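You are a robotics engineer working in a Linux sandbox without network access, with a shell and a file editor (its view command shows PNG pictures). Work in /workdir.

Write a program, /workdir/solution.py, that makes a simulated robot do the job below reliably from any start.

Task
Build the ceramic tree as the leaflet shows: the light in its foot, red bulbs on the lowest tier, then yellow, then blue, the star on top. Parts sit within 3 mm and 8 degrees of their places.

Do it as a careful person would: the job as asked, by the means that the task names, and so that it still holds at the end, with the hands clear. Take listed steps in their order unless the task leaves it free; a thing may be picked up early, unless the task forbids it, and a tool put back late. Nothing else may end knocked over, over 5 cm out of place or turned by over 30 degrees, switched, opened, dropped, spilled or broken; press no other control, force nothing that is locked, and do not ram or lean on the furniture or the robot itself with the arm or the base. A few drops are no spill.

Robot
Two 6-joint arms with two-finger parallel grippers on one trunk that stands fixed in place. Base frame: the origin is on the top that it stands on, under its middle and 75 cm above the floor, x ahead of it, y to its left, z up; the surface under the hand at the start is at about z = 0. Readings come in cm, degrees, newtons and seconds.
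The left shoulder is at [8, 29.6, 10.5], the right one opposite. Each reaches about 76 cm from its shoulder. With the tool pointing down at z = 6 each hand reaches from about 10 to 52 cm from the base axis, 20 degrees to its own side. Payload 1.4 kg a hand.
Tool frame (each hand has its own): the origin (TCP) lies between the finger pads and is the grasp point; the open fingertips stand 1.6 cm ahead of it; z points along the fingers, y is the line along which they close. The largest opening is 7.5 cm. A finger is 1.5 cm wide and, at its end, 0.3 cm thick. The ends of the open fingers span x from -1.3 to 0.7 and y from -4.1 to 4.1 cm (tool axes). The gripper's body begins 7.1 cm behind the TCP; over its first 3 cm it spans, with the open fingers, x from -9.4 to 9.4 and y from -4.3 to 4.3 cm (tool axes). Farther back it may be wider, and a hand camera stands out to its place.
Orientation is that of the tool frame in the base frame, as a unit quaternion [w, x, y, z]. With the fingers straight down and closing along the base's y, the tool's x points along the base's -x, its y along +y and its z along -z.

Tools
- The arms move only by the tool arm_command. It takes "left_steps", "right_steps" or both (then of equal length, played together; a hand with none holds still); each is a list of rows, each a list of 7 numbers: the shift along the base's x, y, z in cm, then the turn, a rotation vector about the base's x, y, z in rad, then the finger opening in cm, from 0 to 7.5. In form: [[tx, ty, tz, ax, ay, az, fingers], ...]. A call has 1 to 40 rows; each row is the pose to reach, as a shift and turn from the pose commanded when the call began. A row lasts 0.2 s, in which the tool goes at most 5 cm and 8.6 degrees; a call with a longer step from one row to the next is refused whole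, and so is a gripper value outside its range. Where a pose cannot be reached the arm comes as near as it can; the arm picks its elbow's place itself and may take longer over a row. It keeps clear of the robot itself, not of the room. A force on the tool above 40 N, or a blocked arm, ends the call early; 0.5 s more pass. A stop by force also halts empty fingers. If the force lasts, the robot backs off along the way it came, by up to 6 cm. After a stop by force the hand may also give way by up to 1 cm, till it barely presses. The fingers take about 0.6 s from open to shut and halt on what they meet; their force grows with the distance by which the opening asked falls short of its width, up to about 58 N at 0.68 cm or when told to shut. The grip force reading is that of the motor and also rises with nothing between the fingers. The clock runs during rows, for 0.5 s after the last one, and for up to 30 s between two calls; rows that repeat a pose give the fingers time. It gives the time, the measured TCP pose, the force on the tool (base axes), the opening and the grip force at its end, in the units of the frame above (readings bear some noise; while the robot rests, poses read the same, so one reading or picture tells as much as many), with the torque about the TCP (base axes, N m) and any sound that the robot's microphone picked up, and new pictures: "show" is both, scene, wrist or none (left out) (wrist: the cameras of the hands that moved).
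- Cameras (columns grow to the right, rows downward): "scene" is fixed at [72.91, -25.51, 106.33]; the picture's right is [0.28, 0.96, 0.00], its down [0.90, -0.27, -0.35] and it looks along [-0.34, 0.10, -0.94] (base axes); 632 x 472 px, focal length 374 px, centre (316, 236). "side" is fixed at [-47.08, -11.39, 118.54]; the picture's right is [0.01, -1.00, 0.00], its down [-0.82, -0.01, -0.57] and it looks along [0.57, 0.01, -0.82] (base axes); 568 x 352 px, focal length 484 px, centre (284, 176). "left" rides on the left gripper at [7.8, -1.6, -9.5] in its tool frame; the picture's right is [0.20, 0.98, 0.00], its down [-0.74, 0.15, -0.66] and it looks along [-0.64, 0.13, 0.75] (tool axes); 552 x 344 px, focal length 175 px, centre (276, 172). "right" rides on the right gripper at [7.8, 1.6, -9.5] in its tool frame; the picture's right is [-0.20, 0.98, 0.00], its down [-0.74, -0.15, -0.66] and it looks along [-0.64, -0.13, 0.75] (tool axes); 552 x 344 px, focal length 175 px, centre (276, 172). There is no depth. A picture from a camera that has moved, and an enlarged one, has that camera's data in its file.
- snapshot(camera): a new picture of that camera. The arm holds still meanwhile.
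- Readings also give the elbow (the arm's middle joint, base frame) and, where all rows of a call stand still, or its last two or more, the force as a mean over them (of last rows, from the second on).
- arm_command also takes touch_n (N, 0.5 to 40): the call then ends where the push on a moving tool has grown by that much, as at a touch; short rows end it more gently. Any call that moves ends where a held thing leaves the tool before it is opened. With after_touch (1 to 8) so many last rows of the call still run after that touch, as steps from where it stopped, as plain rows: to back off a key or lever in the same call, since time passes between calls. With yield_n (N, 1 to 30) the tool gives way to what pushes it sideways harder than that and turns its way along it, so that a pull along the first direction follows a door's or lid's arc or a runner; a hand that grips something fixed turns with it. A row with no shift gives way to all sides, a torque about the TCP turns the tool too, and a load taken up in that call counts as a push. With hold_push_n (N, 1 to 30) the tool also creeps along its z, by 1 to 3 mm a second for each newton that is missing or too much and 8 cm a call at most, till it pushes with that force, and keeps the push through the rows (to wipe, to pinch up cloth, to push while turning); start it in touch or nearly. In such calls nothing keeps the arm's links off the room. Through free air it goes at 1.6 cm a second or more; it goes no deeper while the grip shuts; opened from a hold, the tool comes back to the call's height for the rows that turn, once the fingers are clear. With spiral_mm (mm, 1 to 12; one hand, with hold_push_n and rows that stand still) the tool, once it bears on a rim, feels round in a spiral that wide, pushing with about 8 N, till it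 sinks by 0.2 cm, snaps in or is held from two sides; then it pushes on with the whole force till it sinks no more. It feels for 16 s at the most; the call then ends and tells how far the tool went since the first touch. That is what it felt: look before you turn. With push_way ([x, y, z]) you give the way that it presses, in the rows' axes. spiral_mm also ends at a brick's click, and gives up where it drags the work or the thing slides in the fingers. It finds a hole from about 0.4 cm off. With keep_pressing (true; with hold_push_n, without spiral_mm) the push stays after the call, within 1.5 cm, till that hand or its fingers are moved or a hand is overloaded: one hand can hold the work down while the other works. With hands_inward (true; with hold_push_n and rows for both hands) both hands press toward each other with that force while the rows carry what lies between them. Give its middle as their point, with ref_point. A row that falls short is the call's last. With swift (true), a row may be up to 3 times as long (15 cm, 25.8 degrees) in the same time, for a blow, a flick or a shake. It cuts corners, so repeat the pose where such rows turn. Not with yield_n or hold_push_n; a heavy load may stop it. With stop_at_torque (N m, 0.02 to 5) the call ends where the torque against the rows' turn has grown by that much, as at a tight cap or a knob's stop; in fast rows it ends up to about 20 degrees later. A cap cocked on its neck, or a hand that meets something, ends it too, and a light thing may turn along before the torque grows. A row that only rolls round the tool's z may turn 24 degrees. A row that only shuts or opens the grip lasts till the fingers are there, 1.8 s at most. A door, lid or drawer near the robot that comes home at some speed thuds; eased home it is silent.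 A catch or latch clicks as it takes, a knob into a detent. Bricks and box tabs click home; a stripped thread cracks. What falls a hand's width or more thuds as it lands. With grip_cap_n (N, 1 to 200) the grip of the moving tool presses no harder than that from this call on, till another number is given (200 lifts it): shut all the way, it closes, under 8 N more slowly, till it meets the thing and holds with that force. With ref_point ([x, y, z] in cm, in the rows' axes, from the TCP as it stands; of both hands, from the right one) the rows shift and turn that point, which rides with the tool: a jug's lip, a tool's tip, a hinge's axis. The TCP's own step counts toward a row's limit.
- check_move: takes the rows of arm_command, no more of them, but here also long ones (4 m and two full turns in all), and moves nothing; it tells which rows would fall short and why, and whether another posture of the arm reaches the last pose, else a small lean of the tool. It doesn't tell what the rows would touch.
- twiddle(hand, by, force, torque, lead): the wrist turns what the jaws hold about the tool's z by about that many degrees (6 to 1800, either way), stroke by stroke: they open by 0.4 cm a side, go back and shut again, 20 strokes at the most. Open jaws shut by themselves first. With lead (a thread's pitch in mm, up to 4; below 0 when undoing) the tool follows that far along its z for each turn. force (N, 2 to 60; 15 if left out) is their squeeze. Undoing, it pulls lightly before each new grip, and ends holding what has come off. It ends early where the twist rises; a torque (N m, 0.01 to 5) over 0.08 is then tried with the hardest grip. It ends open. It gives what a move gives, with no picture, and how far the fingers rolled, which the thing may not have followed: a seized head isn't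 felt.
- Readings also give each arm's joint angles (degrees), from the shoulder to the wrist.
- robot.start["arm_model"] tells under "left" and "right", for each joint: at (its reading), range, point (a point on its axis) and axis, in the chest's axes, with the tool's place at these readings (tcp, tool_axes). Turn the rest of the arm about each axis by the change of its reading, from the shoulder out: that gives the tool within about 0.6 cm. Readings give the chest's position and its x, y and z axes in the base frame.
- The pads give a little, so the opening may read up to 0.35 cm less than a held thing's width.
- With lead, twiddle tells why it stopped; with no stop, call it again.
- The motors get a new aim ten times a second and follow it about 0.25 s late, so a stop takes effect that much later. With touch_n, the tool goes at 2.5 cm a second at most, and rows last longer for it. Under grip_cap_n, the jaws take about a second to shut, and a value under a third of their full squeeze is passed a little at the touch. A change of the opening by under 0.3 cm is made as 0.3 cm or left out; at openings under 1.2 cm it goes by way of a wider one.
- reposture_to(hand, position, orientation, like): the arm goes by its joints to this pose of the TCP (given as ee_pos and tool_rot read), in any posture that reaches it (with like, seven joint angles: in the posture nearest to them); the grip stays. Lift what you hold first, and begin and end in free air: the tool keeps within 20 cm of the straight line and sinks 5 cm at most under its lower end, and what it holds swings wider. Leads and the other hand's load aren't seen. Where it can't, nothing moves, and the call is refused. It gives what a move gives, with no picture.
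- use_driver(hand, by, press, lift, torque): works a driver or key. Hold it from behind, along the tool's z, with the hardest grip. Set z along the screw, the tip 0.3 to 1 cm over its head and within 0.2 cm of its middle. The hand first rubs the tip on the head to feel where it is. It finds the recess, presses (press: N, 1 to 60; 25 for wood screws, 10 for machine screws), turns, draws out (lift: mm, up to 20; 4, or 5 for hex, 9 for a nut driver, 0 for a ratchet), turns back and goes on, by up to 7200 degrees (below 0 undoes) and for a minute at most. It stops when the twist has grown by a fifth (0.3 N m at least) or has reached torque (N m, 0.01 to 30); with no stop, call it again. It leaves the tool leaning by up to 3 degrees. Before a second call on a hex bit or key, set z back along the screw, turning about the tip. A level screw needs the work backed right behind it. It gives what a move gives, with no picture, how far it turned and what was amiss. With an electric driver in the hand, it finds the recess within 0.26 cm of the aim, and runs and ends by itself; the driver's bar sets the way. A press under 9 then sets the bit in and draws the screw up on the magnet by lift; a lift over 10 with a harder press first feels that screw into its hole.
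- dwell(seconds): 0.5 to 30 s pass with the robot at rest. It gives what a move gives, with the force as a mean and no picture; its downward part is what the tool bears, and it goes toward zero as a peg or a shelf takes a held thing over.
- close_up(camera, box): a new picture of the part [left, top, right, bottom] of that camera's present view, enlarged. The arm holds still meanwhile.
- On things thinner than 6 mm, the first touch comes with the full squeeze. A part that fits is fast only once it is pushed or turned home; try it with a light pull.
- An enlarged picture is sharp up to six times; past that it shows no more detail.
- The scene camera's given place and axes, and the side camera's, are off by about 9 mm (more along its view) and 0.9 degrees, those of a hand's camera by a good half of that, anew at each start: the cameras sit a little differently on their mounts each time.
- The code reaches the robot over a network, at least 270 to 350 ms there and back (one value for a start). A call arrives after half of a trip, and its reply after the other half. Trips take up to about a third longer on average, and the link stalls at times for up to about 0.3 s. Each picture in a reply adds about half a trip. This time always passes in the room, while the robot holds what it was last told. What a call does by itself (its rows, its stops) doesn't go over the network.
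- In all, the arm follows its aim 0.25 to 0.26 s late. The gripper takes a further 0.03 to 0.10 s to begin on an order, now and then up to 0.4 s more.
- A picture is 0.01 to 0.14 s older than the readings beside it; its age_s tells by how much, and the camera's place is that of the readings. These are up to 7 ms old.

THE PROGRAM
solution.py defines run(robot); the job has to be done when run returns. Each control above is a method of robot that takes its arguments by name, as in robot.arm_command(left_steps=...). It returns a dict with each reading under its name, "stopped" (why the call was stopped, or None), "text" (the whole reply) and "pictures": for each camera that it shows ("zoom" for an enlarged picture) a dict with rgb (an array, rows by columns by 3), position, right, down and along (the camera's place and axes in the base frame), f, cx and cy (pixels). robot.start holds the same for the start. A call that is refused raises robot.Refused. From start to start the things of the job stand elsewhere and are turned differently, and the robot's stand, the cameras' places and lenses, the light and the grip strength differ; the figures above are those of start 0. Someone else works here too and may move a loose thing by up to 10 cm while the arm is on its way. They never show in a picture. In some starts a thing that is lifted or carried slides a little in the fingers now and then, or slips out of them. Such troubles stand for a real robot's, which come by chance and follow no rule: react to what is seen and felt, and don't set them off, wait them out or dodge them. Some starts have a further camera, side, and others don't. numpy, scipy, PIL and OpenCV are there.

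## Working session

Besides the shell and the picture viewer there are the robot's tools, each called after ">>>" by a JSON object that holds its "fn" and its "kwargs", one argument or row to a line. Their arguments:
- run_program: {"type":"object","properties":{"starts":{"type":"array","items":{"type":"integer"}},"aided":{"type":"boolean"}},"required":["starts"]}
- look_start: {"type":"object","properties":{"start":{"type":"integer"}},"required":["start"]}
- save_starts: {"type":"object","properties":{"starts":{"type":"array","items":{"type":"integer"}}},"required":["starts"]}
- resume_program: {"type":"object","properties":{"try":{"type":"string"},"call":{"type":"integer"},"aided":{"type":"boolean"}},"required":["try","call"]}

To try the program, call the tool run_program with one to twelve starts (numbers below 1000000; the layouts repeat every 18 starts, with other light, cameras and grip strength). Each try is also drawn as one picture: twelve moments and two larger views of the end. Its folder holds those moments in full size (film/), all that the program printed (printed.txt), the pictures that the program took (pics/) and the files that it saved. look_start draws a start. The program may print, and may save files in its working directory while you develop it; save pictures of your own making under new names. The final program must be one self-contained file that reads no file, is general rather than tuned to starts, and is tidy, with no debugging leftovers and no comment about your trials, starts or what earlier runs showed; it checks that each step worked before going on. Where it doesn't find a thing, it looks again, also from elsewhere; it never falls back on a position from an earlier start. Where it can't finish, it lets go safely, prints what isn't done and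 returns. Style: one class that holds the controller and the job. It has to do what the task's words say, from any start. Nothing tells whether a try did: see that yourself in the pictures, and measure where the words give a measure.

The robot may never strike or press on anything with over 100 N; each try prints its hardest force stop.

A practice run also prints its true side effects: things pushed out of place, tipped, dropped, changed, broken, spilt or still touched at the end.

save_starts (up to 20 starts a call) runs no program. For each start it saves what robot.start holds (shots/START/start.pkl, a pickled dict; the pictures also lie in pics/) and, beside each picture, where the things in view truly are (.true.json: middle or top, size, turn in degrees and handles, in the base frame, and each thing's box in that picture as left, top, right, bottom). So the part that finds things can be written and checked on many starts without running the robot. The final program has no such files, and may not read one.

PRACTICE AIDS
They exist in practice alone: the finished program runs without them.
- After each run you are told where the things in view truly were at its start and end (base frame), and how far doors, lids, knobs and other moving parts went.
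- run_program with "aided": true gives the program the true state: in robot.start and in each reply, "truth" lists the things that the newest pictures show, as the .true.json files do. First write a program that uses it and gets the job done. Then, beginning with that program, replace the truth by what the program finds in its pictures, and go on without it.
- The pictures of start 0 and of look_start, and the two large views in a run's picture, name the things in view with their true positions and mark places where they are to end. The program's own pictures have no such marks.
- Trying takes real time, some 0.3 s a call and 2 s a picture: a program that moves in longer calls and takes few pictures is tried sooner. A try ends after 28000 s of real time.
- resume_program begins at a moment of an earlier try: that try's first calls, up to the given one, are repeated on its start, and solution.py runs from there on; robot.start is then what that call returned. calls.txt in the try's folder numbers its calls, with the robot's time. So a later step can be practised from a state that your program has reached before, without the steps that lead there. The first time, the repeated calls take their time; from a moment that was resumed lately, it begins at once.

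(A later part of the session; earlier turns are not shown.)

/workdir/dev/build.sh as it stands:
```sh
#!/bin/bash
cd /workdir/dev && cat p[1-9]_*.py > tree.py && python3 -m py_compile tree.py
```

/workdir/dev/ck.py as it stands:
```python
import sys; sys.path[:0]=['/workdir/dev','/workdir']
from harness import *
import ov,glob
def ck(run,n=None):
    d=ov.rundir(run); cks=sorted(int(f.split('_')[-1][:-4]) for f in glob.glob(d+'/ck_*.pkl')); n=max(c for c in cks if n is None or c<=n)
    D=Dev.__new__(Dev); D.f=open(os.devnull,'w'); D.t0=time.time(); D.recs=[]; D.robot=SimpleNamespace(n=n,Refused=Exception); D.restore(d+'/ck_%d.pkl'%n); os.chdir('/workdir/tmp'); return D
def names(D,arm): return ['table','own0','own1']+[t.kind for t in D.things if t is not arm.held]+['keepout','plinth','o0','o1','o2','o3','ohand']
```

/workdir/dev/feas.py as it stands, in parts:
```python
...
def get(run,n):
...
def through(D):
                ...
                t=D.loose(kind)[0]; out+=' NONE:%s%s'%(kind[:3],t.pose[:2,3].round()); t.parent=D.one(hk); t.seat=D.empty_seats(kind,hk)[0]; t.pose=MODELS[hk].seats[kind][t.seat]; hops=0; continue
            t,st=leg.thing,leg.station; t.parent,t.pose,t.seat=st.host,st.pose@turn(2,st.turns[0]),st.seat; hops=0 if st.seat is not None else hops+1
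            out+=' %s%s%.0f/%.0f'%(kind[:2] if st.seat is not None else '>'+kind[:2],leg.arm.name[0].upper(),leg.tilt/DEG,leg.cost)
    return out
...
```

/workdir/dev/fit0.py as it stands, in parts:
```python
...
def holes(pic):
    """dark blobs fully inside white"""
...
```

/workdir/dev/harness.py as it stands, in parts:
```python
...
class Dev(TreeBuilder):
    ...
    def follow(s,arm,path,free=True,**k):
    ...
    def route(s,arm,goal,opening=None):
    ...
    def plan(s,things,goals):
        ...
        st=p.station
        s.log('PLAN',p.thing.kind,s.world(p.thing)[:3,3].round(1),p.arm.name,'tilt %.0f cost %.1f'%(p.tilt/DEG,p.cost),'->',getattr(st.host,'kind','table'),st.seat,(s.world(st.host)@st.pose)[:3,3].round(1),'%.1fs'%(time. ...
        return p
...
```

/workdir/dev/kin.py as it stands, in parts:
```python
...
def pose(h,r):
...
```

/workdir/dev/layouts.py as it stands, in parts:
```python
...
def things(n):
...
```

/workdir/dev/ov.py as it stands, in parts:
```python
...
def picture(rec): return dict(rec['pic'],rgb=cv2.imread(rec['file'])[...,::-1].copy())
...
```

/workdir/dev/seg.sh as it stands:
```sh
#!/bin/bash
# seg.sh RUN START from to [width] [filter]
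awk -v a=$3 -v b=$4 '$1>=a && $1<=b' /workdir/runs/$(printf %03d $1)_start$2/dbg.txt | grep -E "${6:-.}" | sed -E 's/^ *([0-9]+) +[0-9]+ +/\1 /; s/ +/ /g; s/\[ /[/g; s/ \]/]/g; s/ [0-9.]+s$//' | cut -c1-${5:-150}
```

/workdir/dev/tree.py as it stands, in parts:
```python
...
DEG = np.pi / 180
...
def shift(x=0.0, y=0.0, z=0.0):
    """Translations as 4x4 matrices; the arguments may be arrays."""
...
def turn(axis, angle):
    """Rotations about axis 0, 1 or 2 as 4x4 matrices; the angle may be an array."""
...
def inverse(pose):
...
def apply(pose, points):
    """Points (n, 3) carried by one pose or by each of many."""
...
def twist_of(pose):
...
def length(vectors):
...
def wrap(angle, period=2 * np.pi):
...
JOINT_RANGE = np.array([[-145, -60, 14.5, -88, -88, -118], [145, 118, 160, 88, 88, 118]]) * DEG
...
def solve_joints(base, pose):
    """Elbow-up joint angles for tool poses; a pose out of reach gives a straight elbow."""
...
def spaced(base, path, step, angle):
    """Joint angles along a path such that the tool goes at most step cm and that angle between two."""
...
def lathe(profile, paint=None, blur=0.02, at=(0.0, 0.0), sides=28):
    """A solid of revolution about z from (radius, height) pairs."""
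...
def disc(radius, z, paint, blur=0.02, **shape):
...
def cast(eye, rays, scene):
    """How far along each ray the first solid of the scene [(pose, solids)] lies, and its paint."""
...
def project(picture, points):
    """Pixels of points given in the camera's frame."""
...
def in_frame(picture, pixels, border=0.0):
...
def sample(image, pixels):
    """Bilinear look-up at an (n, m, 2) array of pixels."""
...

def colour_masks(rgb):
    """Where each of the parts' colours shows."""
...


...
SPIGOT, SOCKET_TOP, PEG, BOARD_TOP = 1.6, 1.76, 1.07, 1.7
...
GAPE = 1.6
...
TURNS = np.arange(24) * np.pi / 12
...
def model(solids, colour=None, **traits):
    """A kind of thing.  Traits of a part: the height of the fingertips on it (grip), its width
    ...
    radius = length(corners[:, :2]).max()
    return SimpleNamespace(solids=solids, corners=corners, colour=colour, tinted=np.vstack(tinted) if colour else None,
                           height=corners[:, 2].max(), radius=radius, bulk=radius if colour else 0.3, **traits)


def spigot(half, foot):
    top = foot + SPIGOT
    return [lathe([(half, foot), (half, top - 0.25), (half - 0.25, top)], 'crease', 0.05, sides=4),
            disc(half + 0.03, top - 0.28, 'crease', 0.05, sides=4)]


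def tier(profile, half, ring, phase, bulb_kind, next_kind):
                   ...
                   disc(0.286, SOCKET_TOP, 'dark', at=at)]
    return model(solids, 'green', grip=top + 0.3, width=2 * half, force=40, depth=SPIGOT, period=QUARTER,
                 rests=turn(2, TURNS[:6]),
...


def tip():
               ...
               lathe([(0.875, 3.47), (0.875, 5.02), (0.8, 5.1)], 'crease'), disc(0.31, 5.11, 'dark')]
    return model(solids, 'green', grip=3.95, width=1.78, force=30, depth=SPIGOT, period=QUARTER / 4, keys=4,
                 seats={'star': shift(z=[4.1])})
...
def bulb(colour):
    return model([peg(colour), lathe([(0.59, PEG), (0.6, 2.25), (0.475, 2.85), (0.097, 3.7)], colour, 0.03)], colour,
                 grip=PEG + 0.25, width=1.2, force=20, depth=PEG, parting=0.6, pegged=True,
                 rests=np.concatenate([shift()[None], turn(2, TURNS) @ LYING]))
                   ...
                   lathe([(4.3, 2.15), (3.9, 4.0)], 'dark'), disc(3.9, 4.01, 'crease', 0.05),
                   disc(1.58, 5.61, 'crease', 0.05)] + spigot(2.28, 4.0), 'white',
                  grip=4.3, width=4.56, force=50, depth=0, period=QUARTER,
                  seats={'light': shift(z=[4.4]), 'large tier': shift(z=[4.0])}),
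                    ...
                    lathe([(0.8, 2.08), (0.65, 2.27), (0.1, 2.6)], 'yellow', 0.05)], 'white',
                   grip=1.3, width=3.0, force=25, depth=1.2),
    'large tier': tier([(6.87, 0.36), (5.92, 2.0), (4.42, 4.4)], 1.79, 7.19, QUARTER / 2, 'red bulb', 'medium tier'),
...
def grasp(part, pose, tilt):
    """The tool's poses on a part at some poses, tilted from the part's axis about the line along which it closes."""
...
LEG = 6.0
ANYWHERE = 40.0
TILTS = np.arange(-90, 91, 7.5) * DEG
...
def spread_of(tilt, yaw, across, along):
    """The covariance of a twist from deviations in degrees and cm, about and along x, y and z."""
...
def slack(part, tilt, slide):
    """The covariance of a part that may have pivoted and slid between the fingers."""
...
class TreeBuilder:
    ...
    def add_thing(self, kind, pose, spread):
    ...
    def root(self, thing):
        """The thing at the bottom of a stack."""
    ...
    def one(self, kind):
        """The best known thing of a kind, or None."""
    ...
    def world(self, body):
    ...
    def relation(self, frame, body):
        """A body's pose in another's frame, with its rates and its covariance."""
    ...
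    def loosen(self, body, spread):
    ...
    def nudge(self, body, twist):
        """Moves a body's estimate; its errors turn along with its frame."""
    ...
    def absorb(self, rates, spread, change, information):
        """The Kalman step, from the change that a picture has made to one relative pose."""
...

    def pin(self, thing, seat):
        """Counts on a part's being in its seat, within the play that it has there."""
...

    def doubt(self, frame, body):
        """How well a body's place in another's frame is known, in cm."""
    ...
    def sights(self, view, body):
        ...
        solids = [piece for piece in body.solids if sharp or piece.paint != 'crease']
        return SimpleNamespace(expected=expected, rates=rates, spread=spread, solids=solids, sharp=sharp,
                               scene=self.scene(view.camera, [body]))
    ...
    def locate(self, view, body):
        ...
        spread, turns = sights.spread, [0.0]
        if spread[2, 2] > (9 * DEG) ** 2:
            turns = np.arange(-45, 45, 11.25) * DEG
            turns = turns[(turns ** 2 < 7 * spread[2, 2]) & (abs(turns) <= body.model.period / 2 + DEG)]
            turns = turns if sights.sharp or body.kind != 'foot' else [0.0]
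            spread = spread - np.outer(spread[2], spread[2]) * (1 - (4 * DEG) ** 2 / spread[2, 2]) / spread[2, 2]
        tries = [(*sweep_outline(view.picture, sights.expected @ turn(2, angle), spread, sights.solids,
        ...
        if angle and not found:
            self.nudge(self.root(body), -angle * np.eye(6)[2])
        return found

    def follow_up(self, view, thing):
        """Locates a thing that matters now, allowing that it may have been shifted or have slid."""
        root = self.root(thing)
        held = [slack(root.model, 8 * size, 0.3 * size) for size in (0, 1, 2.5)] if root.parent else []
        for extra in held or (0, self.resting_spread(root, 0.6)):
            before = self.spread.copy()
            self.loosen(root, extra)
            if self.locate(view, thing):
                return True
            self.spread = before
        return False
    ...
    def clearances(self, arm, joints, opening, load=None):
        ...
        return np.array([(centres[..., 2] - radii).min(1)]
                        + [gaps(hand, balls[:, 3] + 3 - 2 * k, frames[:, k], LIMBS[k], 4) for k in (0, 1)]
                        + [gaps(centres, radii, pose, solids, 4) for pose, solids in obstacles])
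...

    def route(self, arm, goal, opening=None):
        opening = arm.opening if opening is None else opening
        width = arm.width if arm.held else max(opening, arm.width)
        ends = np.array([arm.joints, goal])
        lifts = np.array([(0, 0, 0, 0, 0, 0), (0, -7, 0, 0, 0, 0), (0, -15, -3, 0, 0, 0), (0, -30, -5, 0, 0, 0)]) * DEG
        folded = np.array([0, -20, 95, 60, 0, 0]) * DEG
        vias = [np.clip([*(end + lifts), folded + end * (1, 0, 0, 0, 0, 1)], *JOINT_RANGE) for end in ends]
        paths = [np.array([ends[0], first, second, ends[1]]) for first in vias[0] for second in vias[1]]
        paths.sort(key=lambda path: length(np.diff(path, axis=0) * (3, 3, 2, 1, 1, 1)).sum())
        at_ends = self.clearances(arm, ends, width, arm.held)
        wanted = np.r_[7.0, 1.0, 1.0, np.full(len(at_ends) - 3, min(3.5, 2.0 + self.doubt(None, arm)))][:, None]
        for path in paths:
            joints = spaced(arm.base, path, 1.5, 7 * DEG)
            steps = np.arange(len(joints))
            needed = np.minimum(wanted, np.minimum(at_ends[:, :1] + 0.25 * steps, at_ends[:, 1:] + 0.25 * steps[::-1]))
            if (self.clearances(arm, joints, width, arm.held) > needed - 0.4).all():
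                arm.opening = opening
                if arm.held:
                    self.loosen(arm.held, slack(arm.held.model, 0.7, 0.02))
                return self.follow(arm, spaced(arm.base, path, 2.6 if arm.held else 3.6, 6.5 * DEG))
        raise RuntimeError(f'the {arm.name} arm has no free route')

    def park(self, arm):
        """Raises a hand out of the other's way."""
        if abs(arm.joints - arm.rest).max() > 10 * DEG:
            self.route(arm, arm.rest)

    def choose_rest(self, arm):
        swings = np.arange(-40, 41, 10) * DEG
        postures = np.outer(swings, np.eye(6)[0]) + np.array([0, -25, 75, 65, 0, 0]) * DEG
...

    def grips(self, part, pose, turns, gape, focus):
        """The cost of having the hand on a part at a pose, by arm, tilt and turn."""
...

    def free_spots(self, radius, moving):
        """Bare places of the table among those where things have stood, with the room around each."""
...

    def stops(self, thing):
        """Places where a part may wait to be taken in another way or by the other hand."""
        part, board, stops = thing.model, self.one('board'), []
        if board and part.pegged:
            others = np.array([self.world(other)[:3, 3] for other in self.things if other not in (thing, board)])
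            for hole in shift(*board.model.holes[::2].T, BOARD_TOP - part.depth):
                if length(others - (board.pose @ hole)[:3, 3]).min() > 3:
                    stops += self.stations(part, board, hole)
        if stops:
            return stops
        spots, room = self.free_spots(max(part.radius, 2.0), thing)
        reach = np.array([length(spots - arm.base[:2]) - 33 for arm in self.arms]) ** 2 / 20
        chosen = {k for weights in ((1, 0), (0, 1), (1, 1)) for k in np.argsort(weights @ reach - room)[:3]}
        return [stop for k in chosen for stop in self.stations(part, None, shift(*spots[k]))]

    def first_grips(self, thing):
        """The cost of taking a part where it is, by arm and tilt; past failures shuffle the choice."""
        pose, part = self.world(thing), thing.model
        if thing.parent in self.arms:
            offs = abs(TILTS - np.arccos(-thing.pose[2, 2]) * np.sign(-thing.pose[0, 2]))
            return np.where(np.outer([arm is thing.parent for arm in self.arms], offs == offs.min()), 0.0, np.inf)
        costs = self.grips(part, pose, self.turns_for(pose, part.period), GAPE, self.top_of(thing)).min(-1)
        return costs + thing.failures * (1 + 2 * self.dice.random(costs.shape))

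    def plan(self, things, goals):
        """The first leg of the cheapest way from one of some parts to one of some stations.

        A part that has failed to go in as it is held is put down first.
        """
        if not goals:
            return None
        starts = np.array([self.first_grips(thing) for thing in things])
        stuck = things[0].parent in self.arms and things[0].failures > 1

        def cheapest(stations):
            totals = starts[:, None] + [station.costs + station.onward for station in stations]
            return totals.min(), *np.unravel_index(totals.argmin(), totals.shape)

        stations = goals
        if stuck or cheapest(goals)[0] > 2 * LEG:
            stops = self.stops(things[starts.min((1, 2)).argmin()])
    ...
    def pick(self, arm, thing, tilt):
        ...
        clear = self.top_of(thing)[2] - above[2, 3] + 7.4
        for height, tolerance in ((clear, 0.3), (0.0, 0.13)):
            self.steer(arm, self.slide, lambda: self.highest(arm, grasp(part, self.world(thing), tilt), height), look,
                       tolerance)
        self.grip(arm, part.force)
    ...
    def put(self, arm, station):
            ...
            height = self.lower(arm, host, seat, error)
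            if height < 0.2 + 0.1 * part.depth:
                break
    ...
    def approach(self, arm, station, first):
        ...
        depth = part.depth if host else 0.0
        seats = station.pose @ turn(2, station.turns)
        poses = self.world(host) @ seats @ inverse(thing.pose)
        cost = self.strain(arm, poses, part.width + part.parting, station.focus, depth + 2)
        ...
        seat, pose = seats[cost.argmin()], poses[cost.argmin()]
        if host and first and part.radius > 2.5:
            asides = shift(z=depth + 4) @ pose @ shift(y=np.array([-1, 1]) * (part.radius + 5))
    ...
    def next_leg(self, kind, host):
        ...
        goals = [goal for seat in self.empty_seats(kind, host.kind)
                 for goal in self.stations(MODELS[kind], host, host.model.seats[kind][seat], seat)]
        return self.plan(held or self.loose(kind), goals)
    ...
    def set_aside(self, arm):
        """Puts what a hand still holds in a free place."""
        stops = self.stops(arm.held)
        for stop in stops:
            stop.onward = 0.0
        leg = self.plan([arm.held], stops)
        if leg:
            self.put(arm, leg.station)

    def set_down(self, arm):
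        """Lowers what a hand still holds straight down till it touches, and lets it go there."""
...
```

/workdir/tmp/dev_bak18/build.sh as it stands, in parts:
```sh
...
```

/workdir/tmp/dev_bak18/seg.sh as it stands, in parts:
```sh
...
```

```bash
cd /workdir && cat > dev/ed.py <<'E'
import glob
def sub(a,b,n=1):
    fs=[f for f in sorted(glob.glob('/workdir/dev/p[1-9]_*.py')) if a in open(f).read()]
    c=sum(open(f).read().count(a) for f in fs)
    if c!=n: print('FAILED',c,a[:90]); return
    for f in fs:
        s=open(f).read(); open(f,'w').write(s.replace(a,b))
def cut(a,z,b):
    """replace from the start of a up to the start of z"""
    fs=[f for f in sorted(glob.glob('/workdir/dev/p[1-9]_*.py')) if a in open(f).read()]
    if len(fs)!=1: print('FAILED',len(fs),a[:90]); return
    s=open(fs[0]).read(); i=s.index(a); j=len(s) if z is None else s.index(z,i+1); open(fs[0],'w').write(s[:i]+b+s[j:])
E
cd dev && python3 - <<'E'
from ed import *
sub('''def colour_masks(rgb):''','''def square_turn(picture, pose, scene):
    """By how much the foot's square spigot is turned from a pose; None where the picture doesn't tell.

    Its faint straight edges add up when the picture, laid flat on its top, is summed along them.
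    """
    cell, inner, outer, height = 0.05, 1.75, 3.3, 5.4
    scale = picture['f'] / length(pose[:3, 3])
    if scale < 12:
        return None
    x, y = np.meshgrid(*2 * [np.arange(-outer, outer, cell)])
    points = apply(pose, np.c_[x.ravel(), y.ravel(), np.full(x.size, height)])
    pixels = project(picture, points)
    shown = in_frame(picture, pixels, 3) & (cast(np.zeros(3), points, scene)[0] > length(points))
    ring = (np.hypot(x, y) > inner) & (np.hypot(x, y) < outer)
    used = cv2.erode(np.uint8(ring & shown.reshape(x.shape)), np.ones((5, 5))) > 0
    if used.sum() < 0.3 * ring.sum():
        return None
    shade = cv2.GaussianBlur(np.log(np.float32(picture['rgb']).sum(2) + 30), (0, 0), max(0.6, 0.7 * cell * scale))
    slopes = np.stack(np.gradient(sample(shade, pixels.reshape(*x.shape, 2)))[::-1], -1)[used]
    slopes, places = slopes / (length(slopes)[:, None] + 0.03), np.c_[x[used], y[used]]
    score = np.reshape([(np.bincount(np.int32((places @ way + outer) / cell), slopes @ way) ** 2).sum()
                        for way in turn(2, np.arange(180) * DEG)[:, :2, 0]], (2, 90)).sum(0)
    return wrap(score.argmax() * DEG, np.pi / 2) if score.max() > 3.5 * np.median(score) else None


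def colour_masks(rgb):''')
sub('''def spigot(half, foot):
    top = foot + SPIGOT
    return [lathe([(half, foot), (half, top - 0.25), (half - 0.25, top)], 'crease', 0.05, sides=4),
            disc(half + 0.03, top - 0.28, 'crease', 0.05, sides=4)]''','''def spigot(half, foot, paint='crease'):
    top = foot + SPIGOT
    return [lathe([(half, foot), (half, top - 0.25), (half - 0.25, top)], paint, 0.05, sides=4),
            disc(half + 0.03, top - 0.28, paint, 0.05, sides=4)]''')
sub('spigot(2.28, 4.0)','spigot(2.28, 4.0, None)')
sub('grip=top + 0.3,','grip=top + 0.45,')
sub('grip=3.95,','grip=4.05,')
sub('grip=PEG + 0.25,','grip=PEG + 0.55,')
sub('grip=4.3,','grip=4.45,')
sub('grip=1.3, width=3.0','grip=1.55, width=3.0')
cut('    def pin(self','    def doubt(','''    def measure(self, frame, body, offset, noise):
        """Takes in that a body lies by a twist off its estimate in another's frame, true to within some noise."""
        _, rates, spread = self.relation(frame, body)
        self.absorb(rates, spread, spread @ np.linalg.solve(spread + noise, offset), np.linalg.inv(noise))

    def pin(self, thing, seat):
        """Counts on a part's being in its seat, within the play that it has there."""
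        play = spread_of(2 if thing.model.pegged else 0.4, 3, 0.04 if thing.parent else 1.0, 0.03)
        self.measure(thing.parent, thing, twist_of(inverse(thing.pose) @ seat), play)

''')
sub('''        if spread[2, 2] > (9 * DEG) ** 2:
            turns = np.arange(-45, 45, 11.25) * DEG
            turns = turns[(turns ** 2 < 7 * spread[2, 2]) & (abs(turns) <= body.model.period / 2 + DEG)]
            turns = turns if sights.sharp or body.kind != 'foot' else [0.0]
''','''        foot = body in self.things and body.kind == 'foot'
        if spread[2, 2] > (9 * DEG) ** 2 and not foot:
            turns = np.arange(-45, 45, 11.25) * DEG
            turns = turns[(turns ** 2 < 7 * spread[2, 2]) & (abs(turns) <= body.model.period / 2 + DEG)]
''')
sub('''            self.nudge(self.root(body), -angle * np.eye(6)[2])
        return found
''','''            self.nudge(self.root(body), -angle * np.eye(6)[2])
        if found and foot:
            self.read_square(view, body, sights.scene)
        return found

    def read_square(self, view, foot, scene):
        """Learns how the foot is turned, which only its spigot shows."""
        angle = square_turn(view.picture, self.relation(view.camera, foot)[0], scene)
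        if angle is not None:
            if abs(angle) > 4 * DEG:
                self.loosen(foot, spread_of(0, 30, 0, 0))
            self.measure(view.camera, foot, angle * np.eye(6)[2], spread_of(90, 1, ANYWHERE, ANYWHERE))
''')
sub('solids=solids, sharp=sharp,','solids=solids,')
E
cd .. ; bash dev/build.sh; bash dev/seg.sh 18 28 100 165 170 'PLAN|MISHAP|route|TEXT|REL'|head -40; python3 dev/layouts.py
```

```text
100 route left [17.6 -3. 12.1] [-71. 14. 88. 65. 7. 25.] miss [-0.06 0.19 0.01]
105 REL aligned [0.05 0.03 1.58] tilt [0.12 -0.22] yaw 0.1 sd [0.07 0.03 0.07] host [15.05 -10.01 4.04] ht 0.2
106 REL down [0.05 0.05 0.23] tilt [0.01 -0.42] yaw 0.2 sd [0.1 0.06 0.1] host [15.05 -10.01 4.04] ht 0.2
109 REL released [-0.06 0.01 0.07] tilt [-0.21 -0.11] yaw -0.0 sd [0.1 0.05 0.15] host [15.05 -10.01 4.04] ht 0.2
109 PLAN red bulb [48.6 13. -0.] left tilt 22 cost 3.8 -> large tier 2 [12.4 -16.7 4.7]
110 route left [48.7 13.2 9.1] [-20. 32. 70. 59. 14. 38.] miss [0.2 0.11 0.42]
123 route left [12.1 -16.7 12.7] [-85. 46. 39. 85. -20. -62.] miss [0.05 -0.17 0.44]
128 REL aligned [0.01 0.04 1.39] tilt [-0.16 -0.18] yaw -0.0 sd [0.07 0.03 0.06] host [15. -9.98 4.07] ht 0.2
129 REL down [0.03 0.05 0.37] tilt [-0.38 0.26] yaw 0.0 sd [0.1 0.08 0.11] host [15. -9.98 4.07] ht 0.2
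138 REL aligned [0.25 -0.23 1.65] tilt [-0.14 0.17] yaw -0.2 sd [0.07 0.02 0.05] host [15. -9.97 4.07] ht 0.3
139 REL down [0.27 -0.2 1.09] tilt [-0.59 1.05] yaw -0.3 sd [0.1 0.08 0.12] host [15. -9.97 4.07] ht 0.3
146 REL aligned [-0.19 -0.1 1.4] tilt [-0.04 -0.15] yaw -0.1 sd [0.07 0.02 0.05] host [15. -9.98 4.07] ht 0.3
147 REL down [-0.2 -0.1 1.06] tilt [-0.57 0.78] yaw -0.1 sd [0.09 0.08 0.11] host [15. -9.98 4.07] ht 0.3
152 REL aligned [-0.09 -0.12 1.39] tilt [0.08 -0.38] yaw -0.1 sd [0.07 0.03 0.06] host [15. -9.98 4.07] ht 0.3
153 REL down [-0.11 -0.2 1.05] tilt [-0.53 0.82] yaw -0.0 sd [0.1 0.08 0.12] host [15. -9.98 4.07] ht 0.3
160 REL aligned [0.08 0.04 1.7] tilt [0.45 0.24] yaw -0.0 sd [0.07 0.02 0.05] host [15. -9.98 4.07] ht 0.3
161 REL down [0.09 0. 0.2] tilt [0.34 0.51] yaw -0.1 sd [0.1 0.08 0.11] host [15. -9.98 4.07] ht 0.3
164 REL released [0.04 -0.01 0.05] tilt [-0.35 -0.03] yaw -0.0 sd [0.1 0.04 0.14] host [15. -9.98 4.07] ht 0.3
164 PLAN red bulb [45.2 16.5 -0.] left tilt 15 cost 4.0 -> large tier 1 [8.3 -7.4 4.8]
165 route left [45.1 16.6 8.1] [-20. 27. 81. 57. -2. -4.] miss [-0.02 0.08 -0.57]
```

View /workdir/tmp/lay.png

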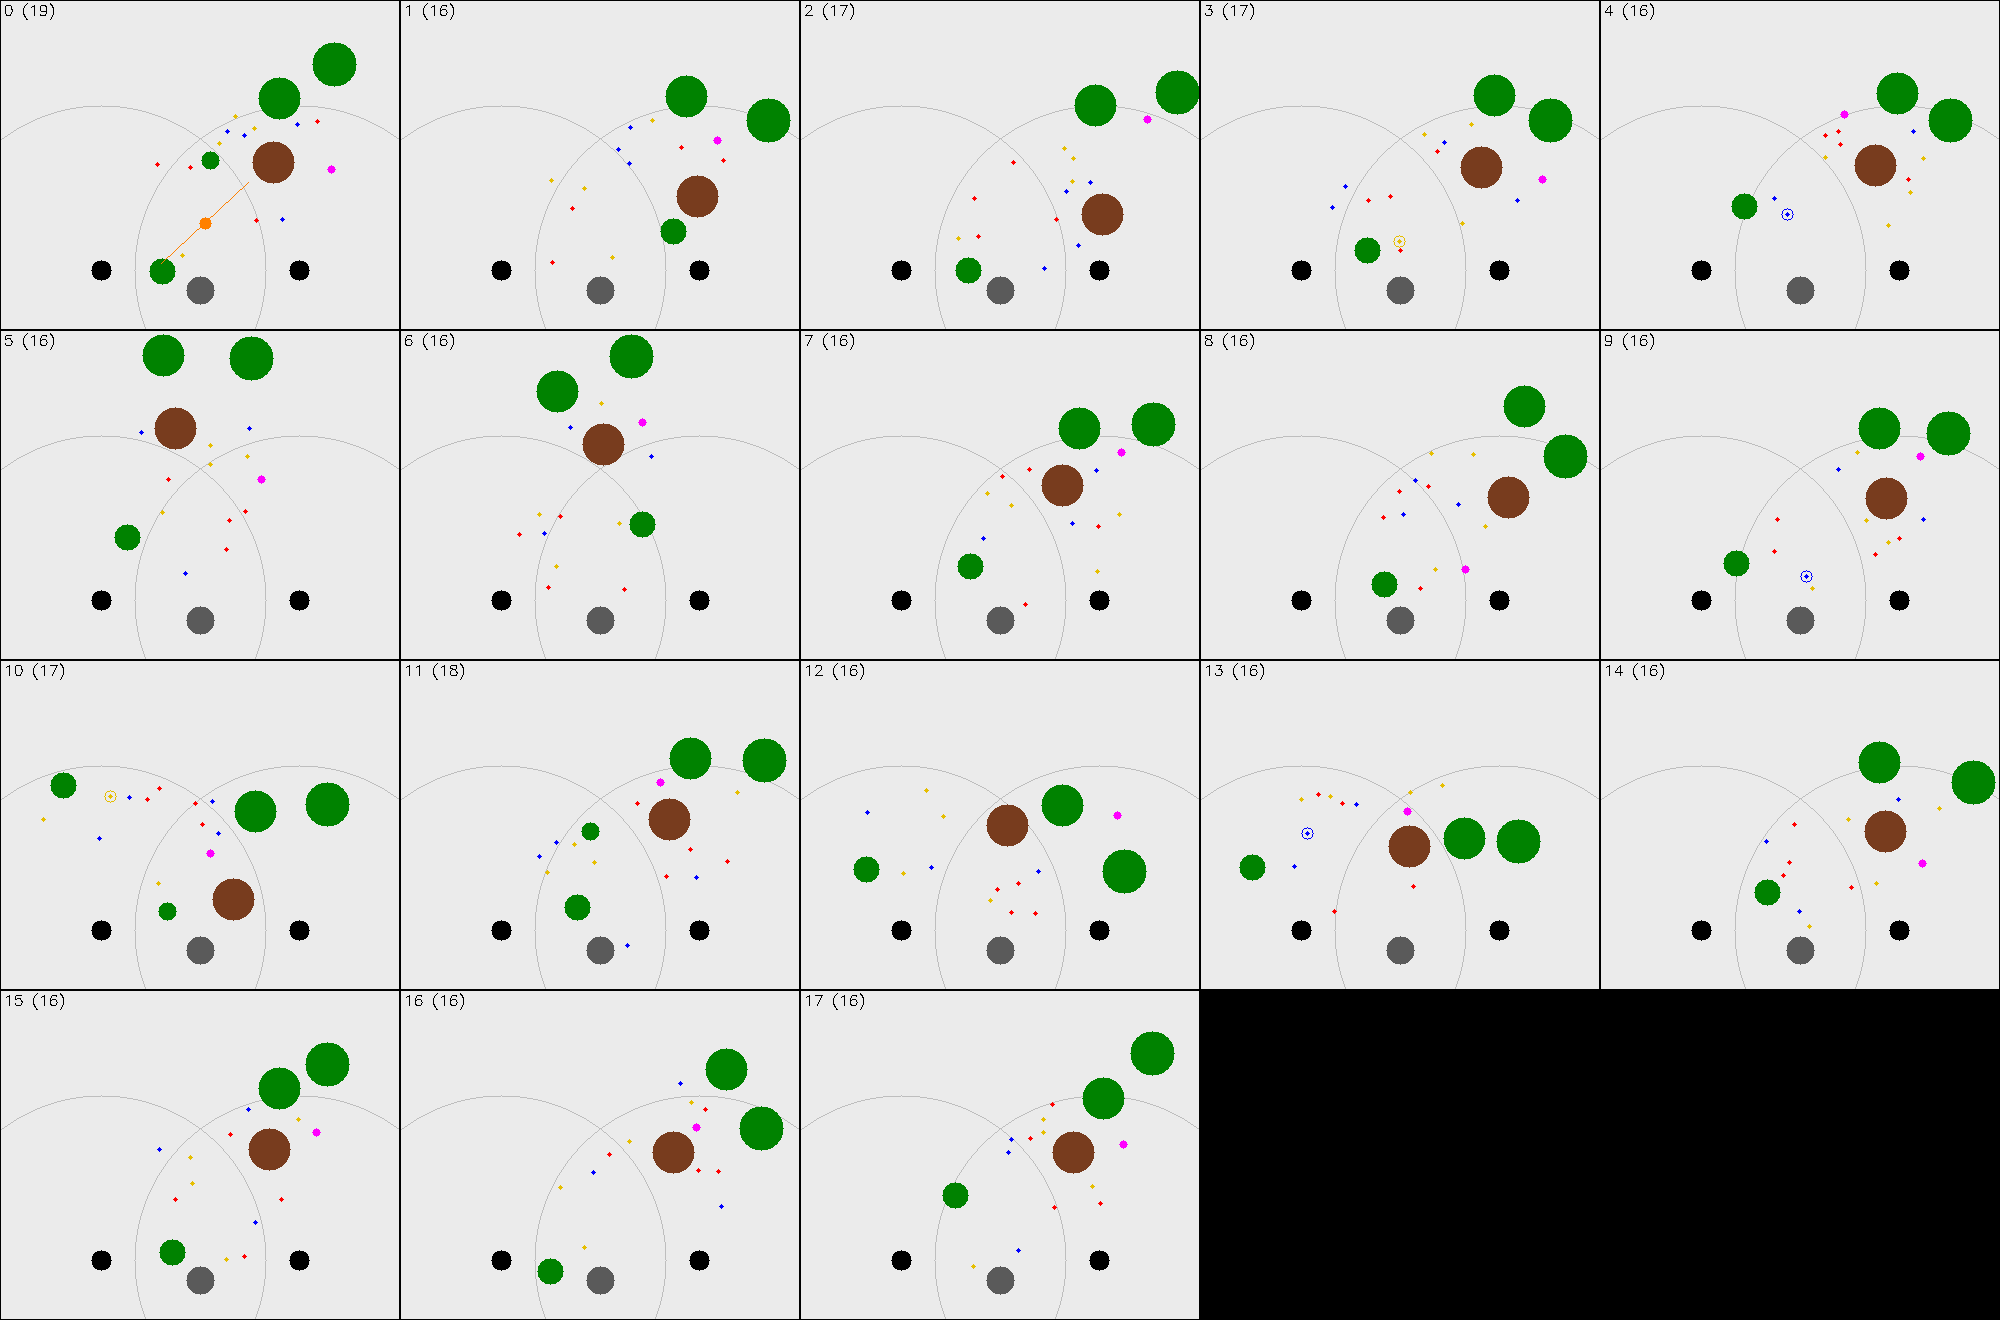

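```bash
cd /workdir/dev && python3 - <<'E'
from ed import *
cut('    def route(self','    def park(','''    def route(self, arm, goal, opening=None):
        """Drives an arm to some joint angles by the shortest free path; where none is roomy, a tighter one will do."""
        opening = arm.opening if opening is None else opening
        width = arm.width if arm.held else max(opening, arm.width)
        ends = np.array([arm.joints, goal])
        at_ends = self.clearances(arm, ends, width, arm.held)
        ample = np.r_[7.0, 1.0, 1.0, np.full(len(at_ends) - 3, min(3.5, 2.0 + self.doubt(None, arm)))][:, None]
        for share, detours in ((1.0, 0), (0.6, 4), (0.3, 8)):
            for path in self.paths(ends, detours):
                joints = spaced(arm.base, path, 1.5, 7 * DEG)
                gained = 0.25 * share * np.arange(len(joints))
                needed = np.minimum(share * ample, np.minimum(at_ends[:, :1] + gained, at_ends[:, 1:] + gained[::-1]))
                if (self.clearances(arm, joints, width, arm.held) > needed - 0.4).all():
                    arm.opening = opening
                    if arm.held:
                        self.loosen(arm.held, slack(arm.held.model, 0.7, 0.02))
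                    return self.follow(arm, spaced(arm.base, path, 2.6 if arm.held else 3.6, 6.5 * DEG))
        raise RuntimeError(f'the {arm.name} arm has no free route')

    def paths(self, ends, detours):
        """Paths between two postures by way of raised ones and of so many chance ones, the shortest first."""
        lifts = np.array([(0, 0, 0, 0, 0, 0), (0, -7, 0, 0, 0, 0), (0, -15, -3, 0, 0, 0), (0, -30, -5, 0, 0, 0)])
        lifts = np.vstack([lifts, lifts[2] + self.dice.normal(size=(detours, 6)) * (12, 8, 12, 12, 12, 20)]) * DEG
        folded = np.array([0, -20, 95, 60, 0, 0]) * DEG
        vias = [np.clip([*(end + lifts), folded + end * (1, 0, 0, 0, 0, 1)], *JOINT_RANGE) for end in ends]
        paths = [np.array([ends[0], first, second, ends[1]]) for first in vias[0] for second in vias[1]]
        return sorted(paths, key=lambda path: length(np.diff(path, axis=0) * (3, 3, 2, 1, 1, 1)).sum())

''')
sub('balls[:, 3] + 3 - 2 * k,','balls[:, 3] + 2.2 - 1.4 * k,')
cut('    def grips(self','    def free_spots(','''    def grips(self, part, poses, gape, focus):
        """The cost of having the hand on a part at some poses, by arm, tilt and pose."""
        tools = grasp(part, poses, TILTS.reshape(-1, *(poses.ndim - 2) * [1]))
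        return np.array([self.strain(arm, tools, part.width + gape, focus, part.depth + 3) for arm in self.arms])

    def stations(self, part, host, poses, seat=None):
        """Poses at one place where a part may be put; at each it may be turned in all the ways that look alike."""
        final = seat is not None
        turns = TURNS[::6] if final and part.period else self.turns_for(poses[0], part.period)
        seats = poses[:, None] @ turn(2, turns)
        places = self.world(host) @ seats
        focus = places[0, 0, :3, 3] + Z * (part.depth + 0.3) if host and part.radius < 2.5 else None
        costs = np.max([self.grips(part, places @ turn(2, key * part.period), part.parting if final else GAPE, focus)
                        .min(-1) for key in range(part.keys if final else 1)], 0)
        end_on = 3 * np.exp(-(TILTS / DEG + 39) ** 2 / 18 ** 2) * (part.pegged and host is not None)
        return [SimpleNamespace(host=host, seats=seats[k], seat=seat, focus=focus, costs=costs[..., k] + end_on,
                                onward=0.0 if final else np.inf) for k in range(len(poses))]

    def seatings(self, arm, station):
        """The cost of each way in which the part can be turned at a station, held as it is."""
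        part = arm.held.model
        poses = shift(z=0.4) @ self.world(station.host) @ station.seats @ inverse(arm.held.pose)
        return self.strain(arm, poses, part.width + part.parting, station.focus, part.depth + 1.5)

''')
cut('    def stops(self',None,'''    def stops(self, thing):
        """Places where a part may wait to be taken in another way or by the other hand."""
        part, board, stops = thing.model, self.one('board'), []
        rests = part.rests[part.rests[:, 2, 2] < 0.5] if part.pegged else part.rests
        if board and part.pegged:
            others = np.array([self.world(other)[:3, 3] for other in self.things if other not in (thing, board)])
            for hole in shift(*board.model.holes[::2].T, BOARD_TOP - part.depth):
                if length(others - (board.pose @ hole)[:3, 3]).min() > 3:
                    stops += self.stations(part, board, hole[None])
        if len(rests):
            spots, room = self.free_spots(max(part.radius, 3.0), thing)
            reach = np.array([length(spots - arm.base[:2]) - 33 for arm in self.arms]) ** 2 / 20
            for k in {k for weights in ((1, 0), (0, 1), (1, 1)) for k in np.argsort(weights @ reach - room)[:2]}:
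                stops += self.stations(part, None, shift(*spots[k]) @ rests)
        return stops

    def first_grips(self, thing):
        """The cost of taking a part where it is, by arm and tilt; past failures shuffle the choice."""
        pose, part = self.world(thing), thing.model
        costs = self.grips(part, pose @ turn(2, self.turns_for(pose, part.period)), GAPE, self.top_of(thing)).min(-1)
        return costs + thing.failures * (1 + 2 * self.dice.random(costs.shape))

    def legs(self, thing, stations):
        """For each station the cheapest way of bringing a part there."""
        if thing.parent in self.arms:
            ways = [(self.seatings(thing.parent, station).min(), thing.parent, None) for station in stations]
        else:
            totals = self.first_grips(thing) + [station.costs for station in stations]
            best = [np.unravel_index(total.argmin(), total.shape) for total in totals]
            ways = [(total.min(), self.arms[arm], TILTS[tilt]) for total, (arm, tilt) in zip(totals, best)]
        return [SimpleNamespace(thing=thing, station=station, cost=cost + station.onward, arm=arm, tilt=tilt)
                for station, (cost, arm, tilt) in zip(stations, ways)]

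    def plan(self, things, goals):
        """The first leg of the cheapest way from one of some parts to one of some stations, or None.

        A part that has failed to go in as it is held is put down first.
        """
        def cheapest(legs):
            return min((leg for leg in legs if np.isfinite(leg.cost)), key=lambda leg: leg.cost, default=None)

        direct = cheapest(leg for thing in things for leg in self.legs(thing, goals))
        stuck = things[0].parent in self.arms and things[0].failures > 1
        if direct and direct.cost < 2 * LEG and not stuck:
            return direct
        stops = self.stops(things[0])
        for _ in range(3):
            ahead = np.min([station.costs + station.onward for station in goals + stops], 0)
            for stop in stops:
                stop.onward = LEG + (stop.costs + ahead).min()
        relayed = cheapest(leg for thing in things for leg in self.legs(thing, stops)) if stops else None
        return relayed if relayed and stuck else cheapest(filter(None, (direct, relayed)))

''')
cut('        seats = station.pose @ turn(2, station.turns)\n','        if host and first','''        cost = self.seatings(arm, station)
        if not np.isfinite(cost.min()):
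            raise RuntimeError(f'the {thing.kind} cannot be put down as it is held')
        seat = station.seats[cost.argmin()]
        pose = self.world(host) @ seat @ inverse(thing.pose)
''')
sub('host.model.seats[kind][seat], seat)]','host.model.seats[kind][[seat]], seat)]')
sub('''        for height, tolerance in ((clear, 0.3), (0.0, 0.13)):
            self.steer(arm, self.slide, lambda: self.highest(arm, grasp(part, self.world(thing), tilt), height), look,
                       tolerance)''','''        for move, height, tolerance in ((self.slide, clear, 0.3), (self.alight, 0.0, 0.13)):
            self.steer(arm, move, lambda: self.highest(arm, grasp(part, self.world(thing), tilt), height), look,
                       tolerance)''')
sub('if height < 0.2 + 0.1 * part.depth:','if height < 0.2 + (0.22 if part.pegged else 0.1) * part.depth + 0.03 * attempt:')
cut('''        stops = self.stops(arm.held)
        for stop in stops:''','    def set_down(','''        stops = self.stops(arm.held)
        costs = [self.seatings(arm, stop).min() for stop in stops]
        if np.isfinite(costs).any():
            self.put(arm, stops[np.argmin(costs)])

''')
E
cd .. && python3 - <<'E'
s=open('dev/harness.py').read()
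s=s.replace("'tilt %.0f cost %.1f'%(p.tilt/DEG,p.cost)","'tilt %.0f cost %.1f'%(99 if p.tilt is None else p.tilt/DEG,p.cost)").replace("(s.world(st.host)@st.pose)[:3,3].round(1)","(s.world(st.host)@st.seats[0])[:3,3].round(1)")
open('dev/harness.py','w').write(s)
s=open('dev/feas.py').read()
s=s.replace("st.pose@turn(2,st.turns[0])","st.seats[0]").replace("'>'+kind[:2],","('>' if st.host else '_')+kind[:2],")
open('dev/feas.py','w').write(s)
E
bash dev/build.sh; export OMP_NUM_THREADS=1 OPENBLAS_NUM_THREADS=1
cat > /tmp/t.py <<'E'
import sys; sys.path[:0]=['/workdir/dev']
from ck import *
for run,n,k in (('18:19',317,('small tier','medium tier')),('18:28',173,('red bulb','large tier')),('18:26',347,('yellow bulb','medium tier')),('18:32',355,('blue bulb','small tier')),('18:25',248,('yellow bulb','medium tier'))):
    D=ck(run,n); D.follow=lambda *a:None
    t=time.time(); leg=D.next_leg(k[0],D.one(k[1])); t1=time.time()-t
    arm=leg.arm; st=leg.station
    print(run,'plan %.1fs'%t1,leg.cost,getattr(st.host,'kind',None),st.seat)
    if not arm.held: continue
    seat=st.seats[D.seatings(arm,st).argmin()]
    goal=D.highest(arm,D.world(st.host)@seat@inverse(arm.held.pose),5.5); t=time.time()
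    try: D.route(arm,solve_joints(arm.base,goal)); print('ok',time.time()-t)
    except RuntimeError as e: print(e,time.time()-t)
E
python3 /tmp/t.py; time python3 dev/feas.py 17 0 1 2 3 4 5 6 8 9 13
```

```text
18:19 plan 0.6s 10.593895207859623 None None
ok 0.43385791778564453
18:28 plan 1.4s 11.586906286001023 board None
ok 0.01688671112060547
18:26 plan 1.4s 11.79265090677325 board None
ok 0.01133418083190918
18:32 plan 1.3s 13.120428218968621 board None
ok 0.2680344581604004
18:25 plan 0.1s 8.42876214244322 medium tier 3
0 [ 39. -22.]  liR15/3 laR52/4 reR22/3 reR15/3 reR7/3 reR38/5 meR30/4 yeR15/3 yeR22/4 yeR30/4 yeR15/5 smR30/3 blR22/4 blR30/4 blR30/5 blR30/7 tiR38/4 stR38/4
1 [ 28. -30.]  liR7/3 laR22/4 reR7/3 reR7/3 reR-7/5 reR-68/8 meR30/4 yeR15/3 yeR22/4 yeR30/5 yeL60/7 smR22/6 blR22/4 blR22/4 blR22/4 blR22/5 tiR45/5 stR38/4
2 [ 23. -32.]  liR22/4 ?lar reR7/3 reR15/3 reR15/5 reL45/5 meR22/4 yeR15/3 yeR15/4 yeR22/4 yeR15/8 smR30/4 blR22/5 blR15/6 blR38/14 _blR-68/37 >blR-45/21 blR30/6 NONE:tip[ 49. -15.] stR45/5
3 [ 36. -25.]  liR7/3 laR22/3 reR15/3 reR15/3 reR15/3 reR7/4 meR30/3 yeR15/3 yeR15/3 yeR15/4 _yeL-82/19 yeR-68/6 smR22/3 blR22/4 blR30/4 blR22/4 blR15/5 tiR38/3 stR38/4
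4 [ 38. -23.]  liR22/3 laR22/3 reR15/3 reR15/3 reR7/3 reR7/4 meR30/4 yeR15/3 yeR22/4 yeR22/4 yeR-7/5 smR30/3 blR22/3 blR22/4 blR30/5 blR38/8 tiR38/5 stR38/4
5 [58.  7.]  liL45/4 NONE:lar[ 80. -16.] reL30/3 reL38/4 reL45/5 >reL7/18 reR52/9 NONE:med[81. 11.] yeL38/4 yeL45/4 yeR45/5 NONE:yel[32. 12.] _smL7/13 smL52/5 blL38/5 blL45/7 blL75/8 >blR30/27 blL52/18 NONE:tip[40. 15.] stL60/8
6 [52. -1.]  liR38/4 NONE:lar[79. -9.] reR22/3 reL22/4 reR38/5 reL38/5 meL52/4 yeR30/4 yeR38/4 yeL38/4 NONE:yel[65. -0.] smL52/5 blR38/4 blL38/4 blL45/7 _blL-75/19 blR75/8 tiR60/5 NONE:sta[24.  3.]
8 [ 37. -33.]  liR7/4 laR22/3 reR15/3 reR15/3 reR15/3 reR7/3 meR45/4 yeR15/3 yeR22/4 yeR15/4 yeR30/5 smR22/3 blR22/4 blR22/4 blR22/5 blR38/5 tiR38/4 stR38/4
9 [ 37. -26.]  liR15/3 laR30/3 reR15/3 reR15/3 reR7/4 reR7/4 meR30/3 yeR22/3 yeR15/4 yeR22/4 yeR38/7 smR30/3 blR22/4 blR22/4 blR30/5 _blL-90/20 blR-68/7 tiR38/4 stR38/4
13 [31. -3.]  liR15/3 laR15/3 reR7/3 reL15/3 reL22/4 reR-22/7 meR22/3 yeR22/3 yeL22/3 yeR22/3 yeL22/4 smL38/4 blL22/3 blL30/5 blL30/5 blL52/13 tiR38/4 stL45/5
real	1m8.826s
user	1m6.253s
sys	0m0.189s
```

```bash
cd /workdir && cat > dev/site.py <<'E'
import sys; sys.path[:0]=['/workdir/dev','/workdir']
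from feas import *
os.chdir('/workdir/tmp')
def cost(D,x,y,yaw,hard):
    D.things=[t for t in D.things if t.kind=='none']; f=D.add_thing('foot',shift(x,y)@turn(2,yaw),np.eye(6)*1e-4); out=[]
    for kind,hk in STEPS:
        host=D.one(hk); cs=[]
        while D.empty_seats(kind,hk):
            g=[s for seat in D.empty_seats(kind,hk) for s in D.stations(MODELS[kind],host,host.model.seats[kind][[seat]],seat)] if kind not in('light','red bulb') else []
            if g:
                s=(max if hard else min)(g,key=lambda s:s.costs.min()); a,k=np.unravel_index(s.costs.argmin(),s.costs.shape); cs.append('%.0f%s%.0f'%(s.costs.min(),'LR'[a],TILTS[k]/DEG)); seat=s.seat
            else: seat=D.empty_seats(kind,hk)[0]
            t=D.add_thing(kind,host.model.seats[kind][seat].copy(),np.eye(6)*1e-4); t.parent=host; t.seat=seat
        if kind in('yellow bulb','blue bulb','tip','star'): out.append(' '.join(cs))
    return ' | '.join(out)
D=get('17',0)
for a in D.arms: a.errors[:]=0; D.refresh(a)
for d in (22,27,32,37,42,47):
    for yaw in (0,22,45):
        print(d,yaw,cost(D,6+d*np.cos(.3),-30+d*np.sin(.3),.3+yaw*DEG,0),'  H',cost(D,6+d*np.cos(.3),-30+d*np.sin(.3),.3+yaw*DEG,1).split('|')[1],flush=True)
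E
mv dev/site.py dev/sitecost.py; export OMP_NUM_THREADS=1 OPENBLAS_NUM_THREADS=1; time python3 dev/sitecost.py; python3 - <<'E'
import sys; sys.path[:0]=['/workdir/dev']
import layouts,numpy as np
for n in (5,6):
    for t in layouts.things(n):
        if 'tier' in t['name'] or 'foot' in t['name']:
            c=np.array(t['centre'][:2]); print(n,t['name'],c,t['yaw'],[(round(np.linalg.norm(c-b),1),round(np.degrees(np.arctan2(*(c-b)[::-1])))) for b in ((6,30),(6,-30))])
E
```

```text
22 0 2R7 2L38 2R7 3R15 | 2L45 2L52 3R30 3R15 | 2L75 | 2L60   H  3R15 3R30 2L52 2L45 
22 22 2R7 2L38 2R7 3R15 | 2L45 2R22 3R15 3R30 | 2L75 | 2L68   H  3R30 3R15 2R22 2L45 
22 45 2R15 2R7 2L38 2R22 | 2L45 2R22 3R15 3R30 | 2L75 | 3L68   H  3R30 3R15 2R22 2L45 
27 0 2R15 2L38 2R7 2R7 | 2R30 2R30 2R22 3R15 | 2L68 | 2R38   H  3R15 2R22 2R30 2R30 
27 22 2R15 2L38 2R22 2R7 | 2R22 2L45 3R30 3R15 | 2L68 | 2R45   H  3R15 3R30 2L45 2R22 
27 45 2R22 2R22 2R22 2R15 | 2R22 2L45 3R30 3R30 | 2L68 | 2L68   H  3R30 3R30 2L45 2R22 
32 0 2R15 2L38 2R22 2R22 | 2R30 2R30 2R22 3R30 | 2R45 | 2R38   H  3R30 2R22 2R30 2R30 
32 22 2R15 2R22 2L38 2R22 | 2R22 2L52 2R30 3R22 | 2R45 | 2R45   H  3R22 2R30 2L52 2R22 
32 45 2R22 2R22 2R22 2R15 | 2R22 2L45 3R38 3R30 | 2R45 | 2R52   H  3R30 3R38 2L45 2R22 
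37 0 2R15 2L45 2R22 2R30 | 2R30 2R30 2R22 3R30 | 2R45 | 2R38   H  3R30 2R22 2R30 2R30 
37 22 2R22 2R22 2R22 3R22 | 2R22 2R38 2L52 3R22 | 2R45 | 2R45   H  3R22 2L52 2R38 2R22 
37 45 2R22 2R22 2R22 3R15 | 2R22 2L52 3R38 3R30 | 2R45 | 2R52   H  3R30 3R38 2L52 2R22 
42 0 2R22 2L45 2R38 3R30 | 2R30 2R30 3R30 4R38 | 2R52 | 2R45   H  3R38 3R30 2R30 2R30 
42 22 2R22 2R30 2R22 3R30 | 2R30 2R38 2L60 4R38 | 2R52 | 2R45   H  4R38 2L60 2R38 2R30 
42 45 2R22 2R22 2R22 3R38 | 2R30 2L52 3R45 4R38 | 2R52 | 2R52   H  3R38 3R45 2L52 2R30 
47 0 2R22 2L52 2R38 4L68 | 2R38 2R38 3L68 4R38 | 2R52 | 2R45   H  4R38 3R38 2R38 2R38 
47 22 2R22 2R38 3R38 3R38 | 2R30 2R45 3L60 4R45 | 2R52 | 2R52   H  4R45 3L60 2R45 2R30 
47 45 2R30 2R30 3L60 3R38 | 2R30 2L60 3R52 5L75 | 2R52 | 2R60   H  5L75 3R52 2L60 2R30 
5 tree foot [58.1  7.3] 82.0 [(np.float64(56.8), -24), (np.float64(64.1), 36)]
5 large tree tier [ 79.3 -15.6] 14.0 [(np.float64(86.3), -32), (np.float64(74.7), 11)]
5 medium tree tier [80.2 11.1] 131.0 [(np.float64(76.6), -14), (np.float64(84.8), 29)]
5 small tree tier [24.9 22. ] -92.0 [(np.float64(20.5), -23), (np.float64(55.3), 70)]
6 tree foot [53.1 -1. ] -3.0 [(np.float64(56.4), -33), (np.float64(55.3), 32)]
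6 large tree tier [80.  -9.6] 14.0 [(np.float64(83.9), -28), (np.float64(76.8), 15)]
6 medium tree tier [69.1 13. ] -8.0 [(np.float64(65.3), -15), (np.float64(76.4), 34)]
6 small tree tier [ 28.8 -12.8] 92.0 [(np.float64(48.5), -62), (np.float64(28.6), 37)]
real	0m31.336s
user	0m30.383s
sys	0m0.298s
```

```bash
cd /workdir && grep -n "PLAN large\|PLAN medium" runs/018_start32/dbg.txt | head; cat dev/ov.py | head -50
```

```text
51:  51    99 PLAN large tier [ 51.3 -52.2  -0. ] right tilt 30 cost 3.9 -> foot 0 [ 36.1 -25.4   4. ] 0.0s
170: 150   384 PLAN medium tier [ 57.2 -23.2  -0. ] right tilt 30 cost 3.9 -> large tier 0 [ 36.3 -25.3   8.4] 0.0s
"""overlay: ov.py run cols width n..."""
import sys; sys.path.insert(0,'/workdir/dev'); sys.path.insert(0,'/workdir')
from tree import *
import pickle,glob,json,os
from mont import mont
def rundir(r):
    r,_,s=str(r).partition(':'); return glob.glob('/workdir/runs/%03d_start%s'%(int(r),s or '*'))[0]
def load(r):
    d=rundir(r); R=pickle.load(open(d+'/recs.pkl','rb')); files=sorted(glob.glob(d+'/pics/*.png'),key=lambda f:(int(os.path.basename(f).split('_')[0]),f))
    files=[f for f in files if not os.path.basename(f).startswith('000')]
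    files=files[len(files)-len(R):] if len(files)>len(R) else files
    for rec,f in zip(R,files): rec['file']=f
    return {rec['n']:rec for rec in R}
def picture(rec): return dict(rec['pic'],rgb=cv2.imread(rec['file'])[...,::-1].copy())
def draw(rec,S=2,plain=False):
    p=picture(rec); im=cv2.resize(p['rgb'][...,::-1],None,fx=S,fy=S,interpolation=cv2.INTER_CUBIC)
    for kind,slot,pose,ok,share,*_ in ([] if plain else rec['fits']):
        solids=MODELS[kind].solids if kind!='hand' else fingers(rec['arms'][rec['cam']=='right'][2])+GRIPPER
        for u in outline(p,pose,solids,[]).pixels: cv2.circle(im,tuple(int(v) for v in (u*S-.5)*16),16,(255,255,0) if ok else (255,0,255),-1,cv2.LINE_AA,4)
    cv2.putText(im,str(rec['n']),(4,26),0,1,(255,255,255),2); return im
if __name__=='__main__':
    R=load(sys.argv[1]); mont([draw(R[abs(int(n))],plain=int(n)<0) for n in sys.argv[4:]],'/workdir/tmp/m.png',int(sys.argv[2]),int(sys.argv[3]))
```

```bash
cd /workdir && python3 dev/ov.py 18:32 2 700 -53 -55 -152 -154 2>&1 | tail -1
```

```text
(no output)
```

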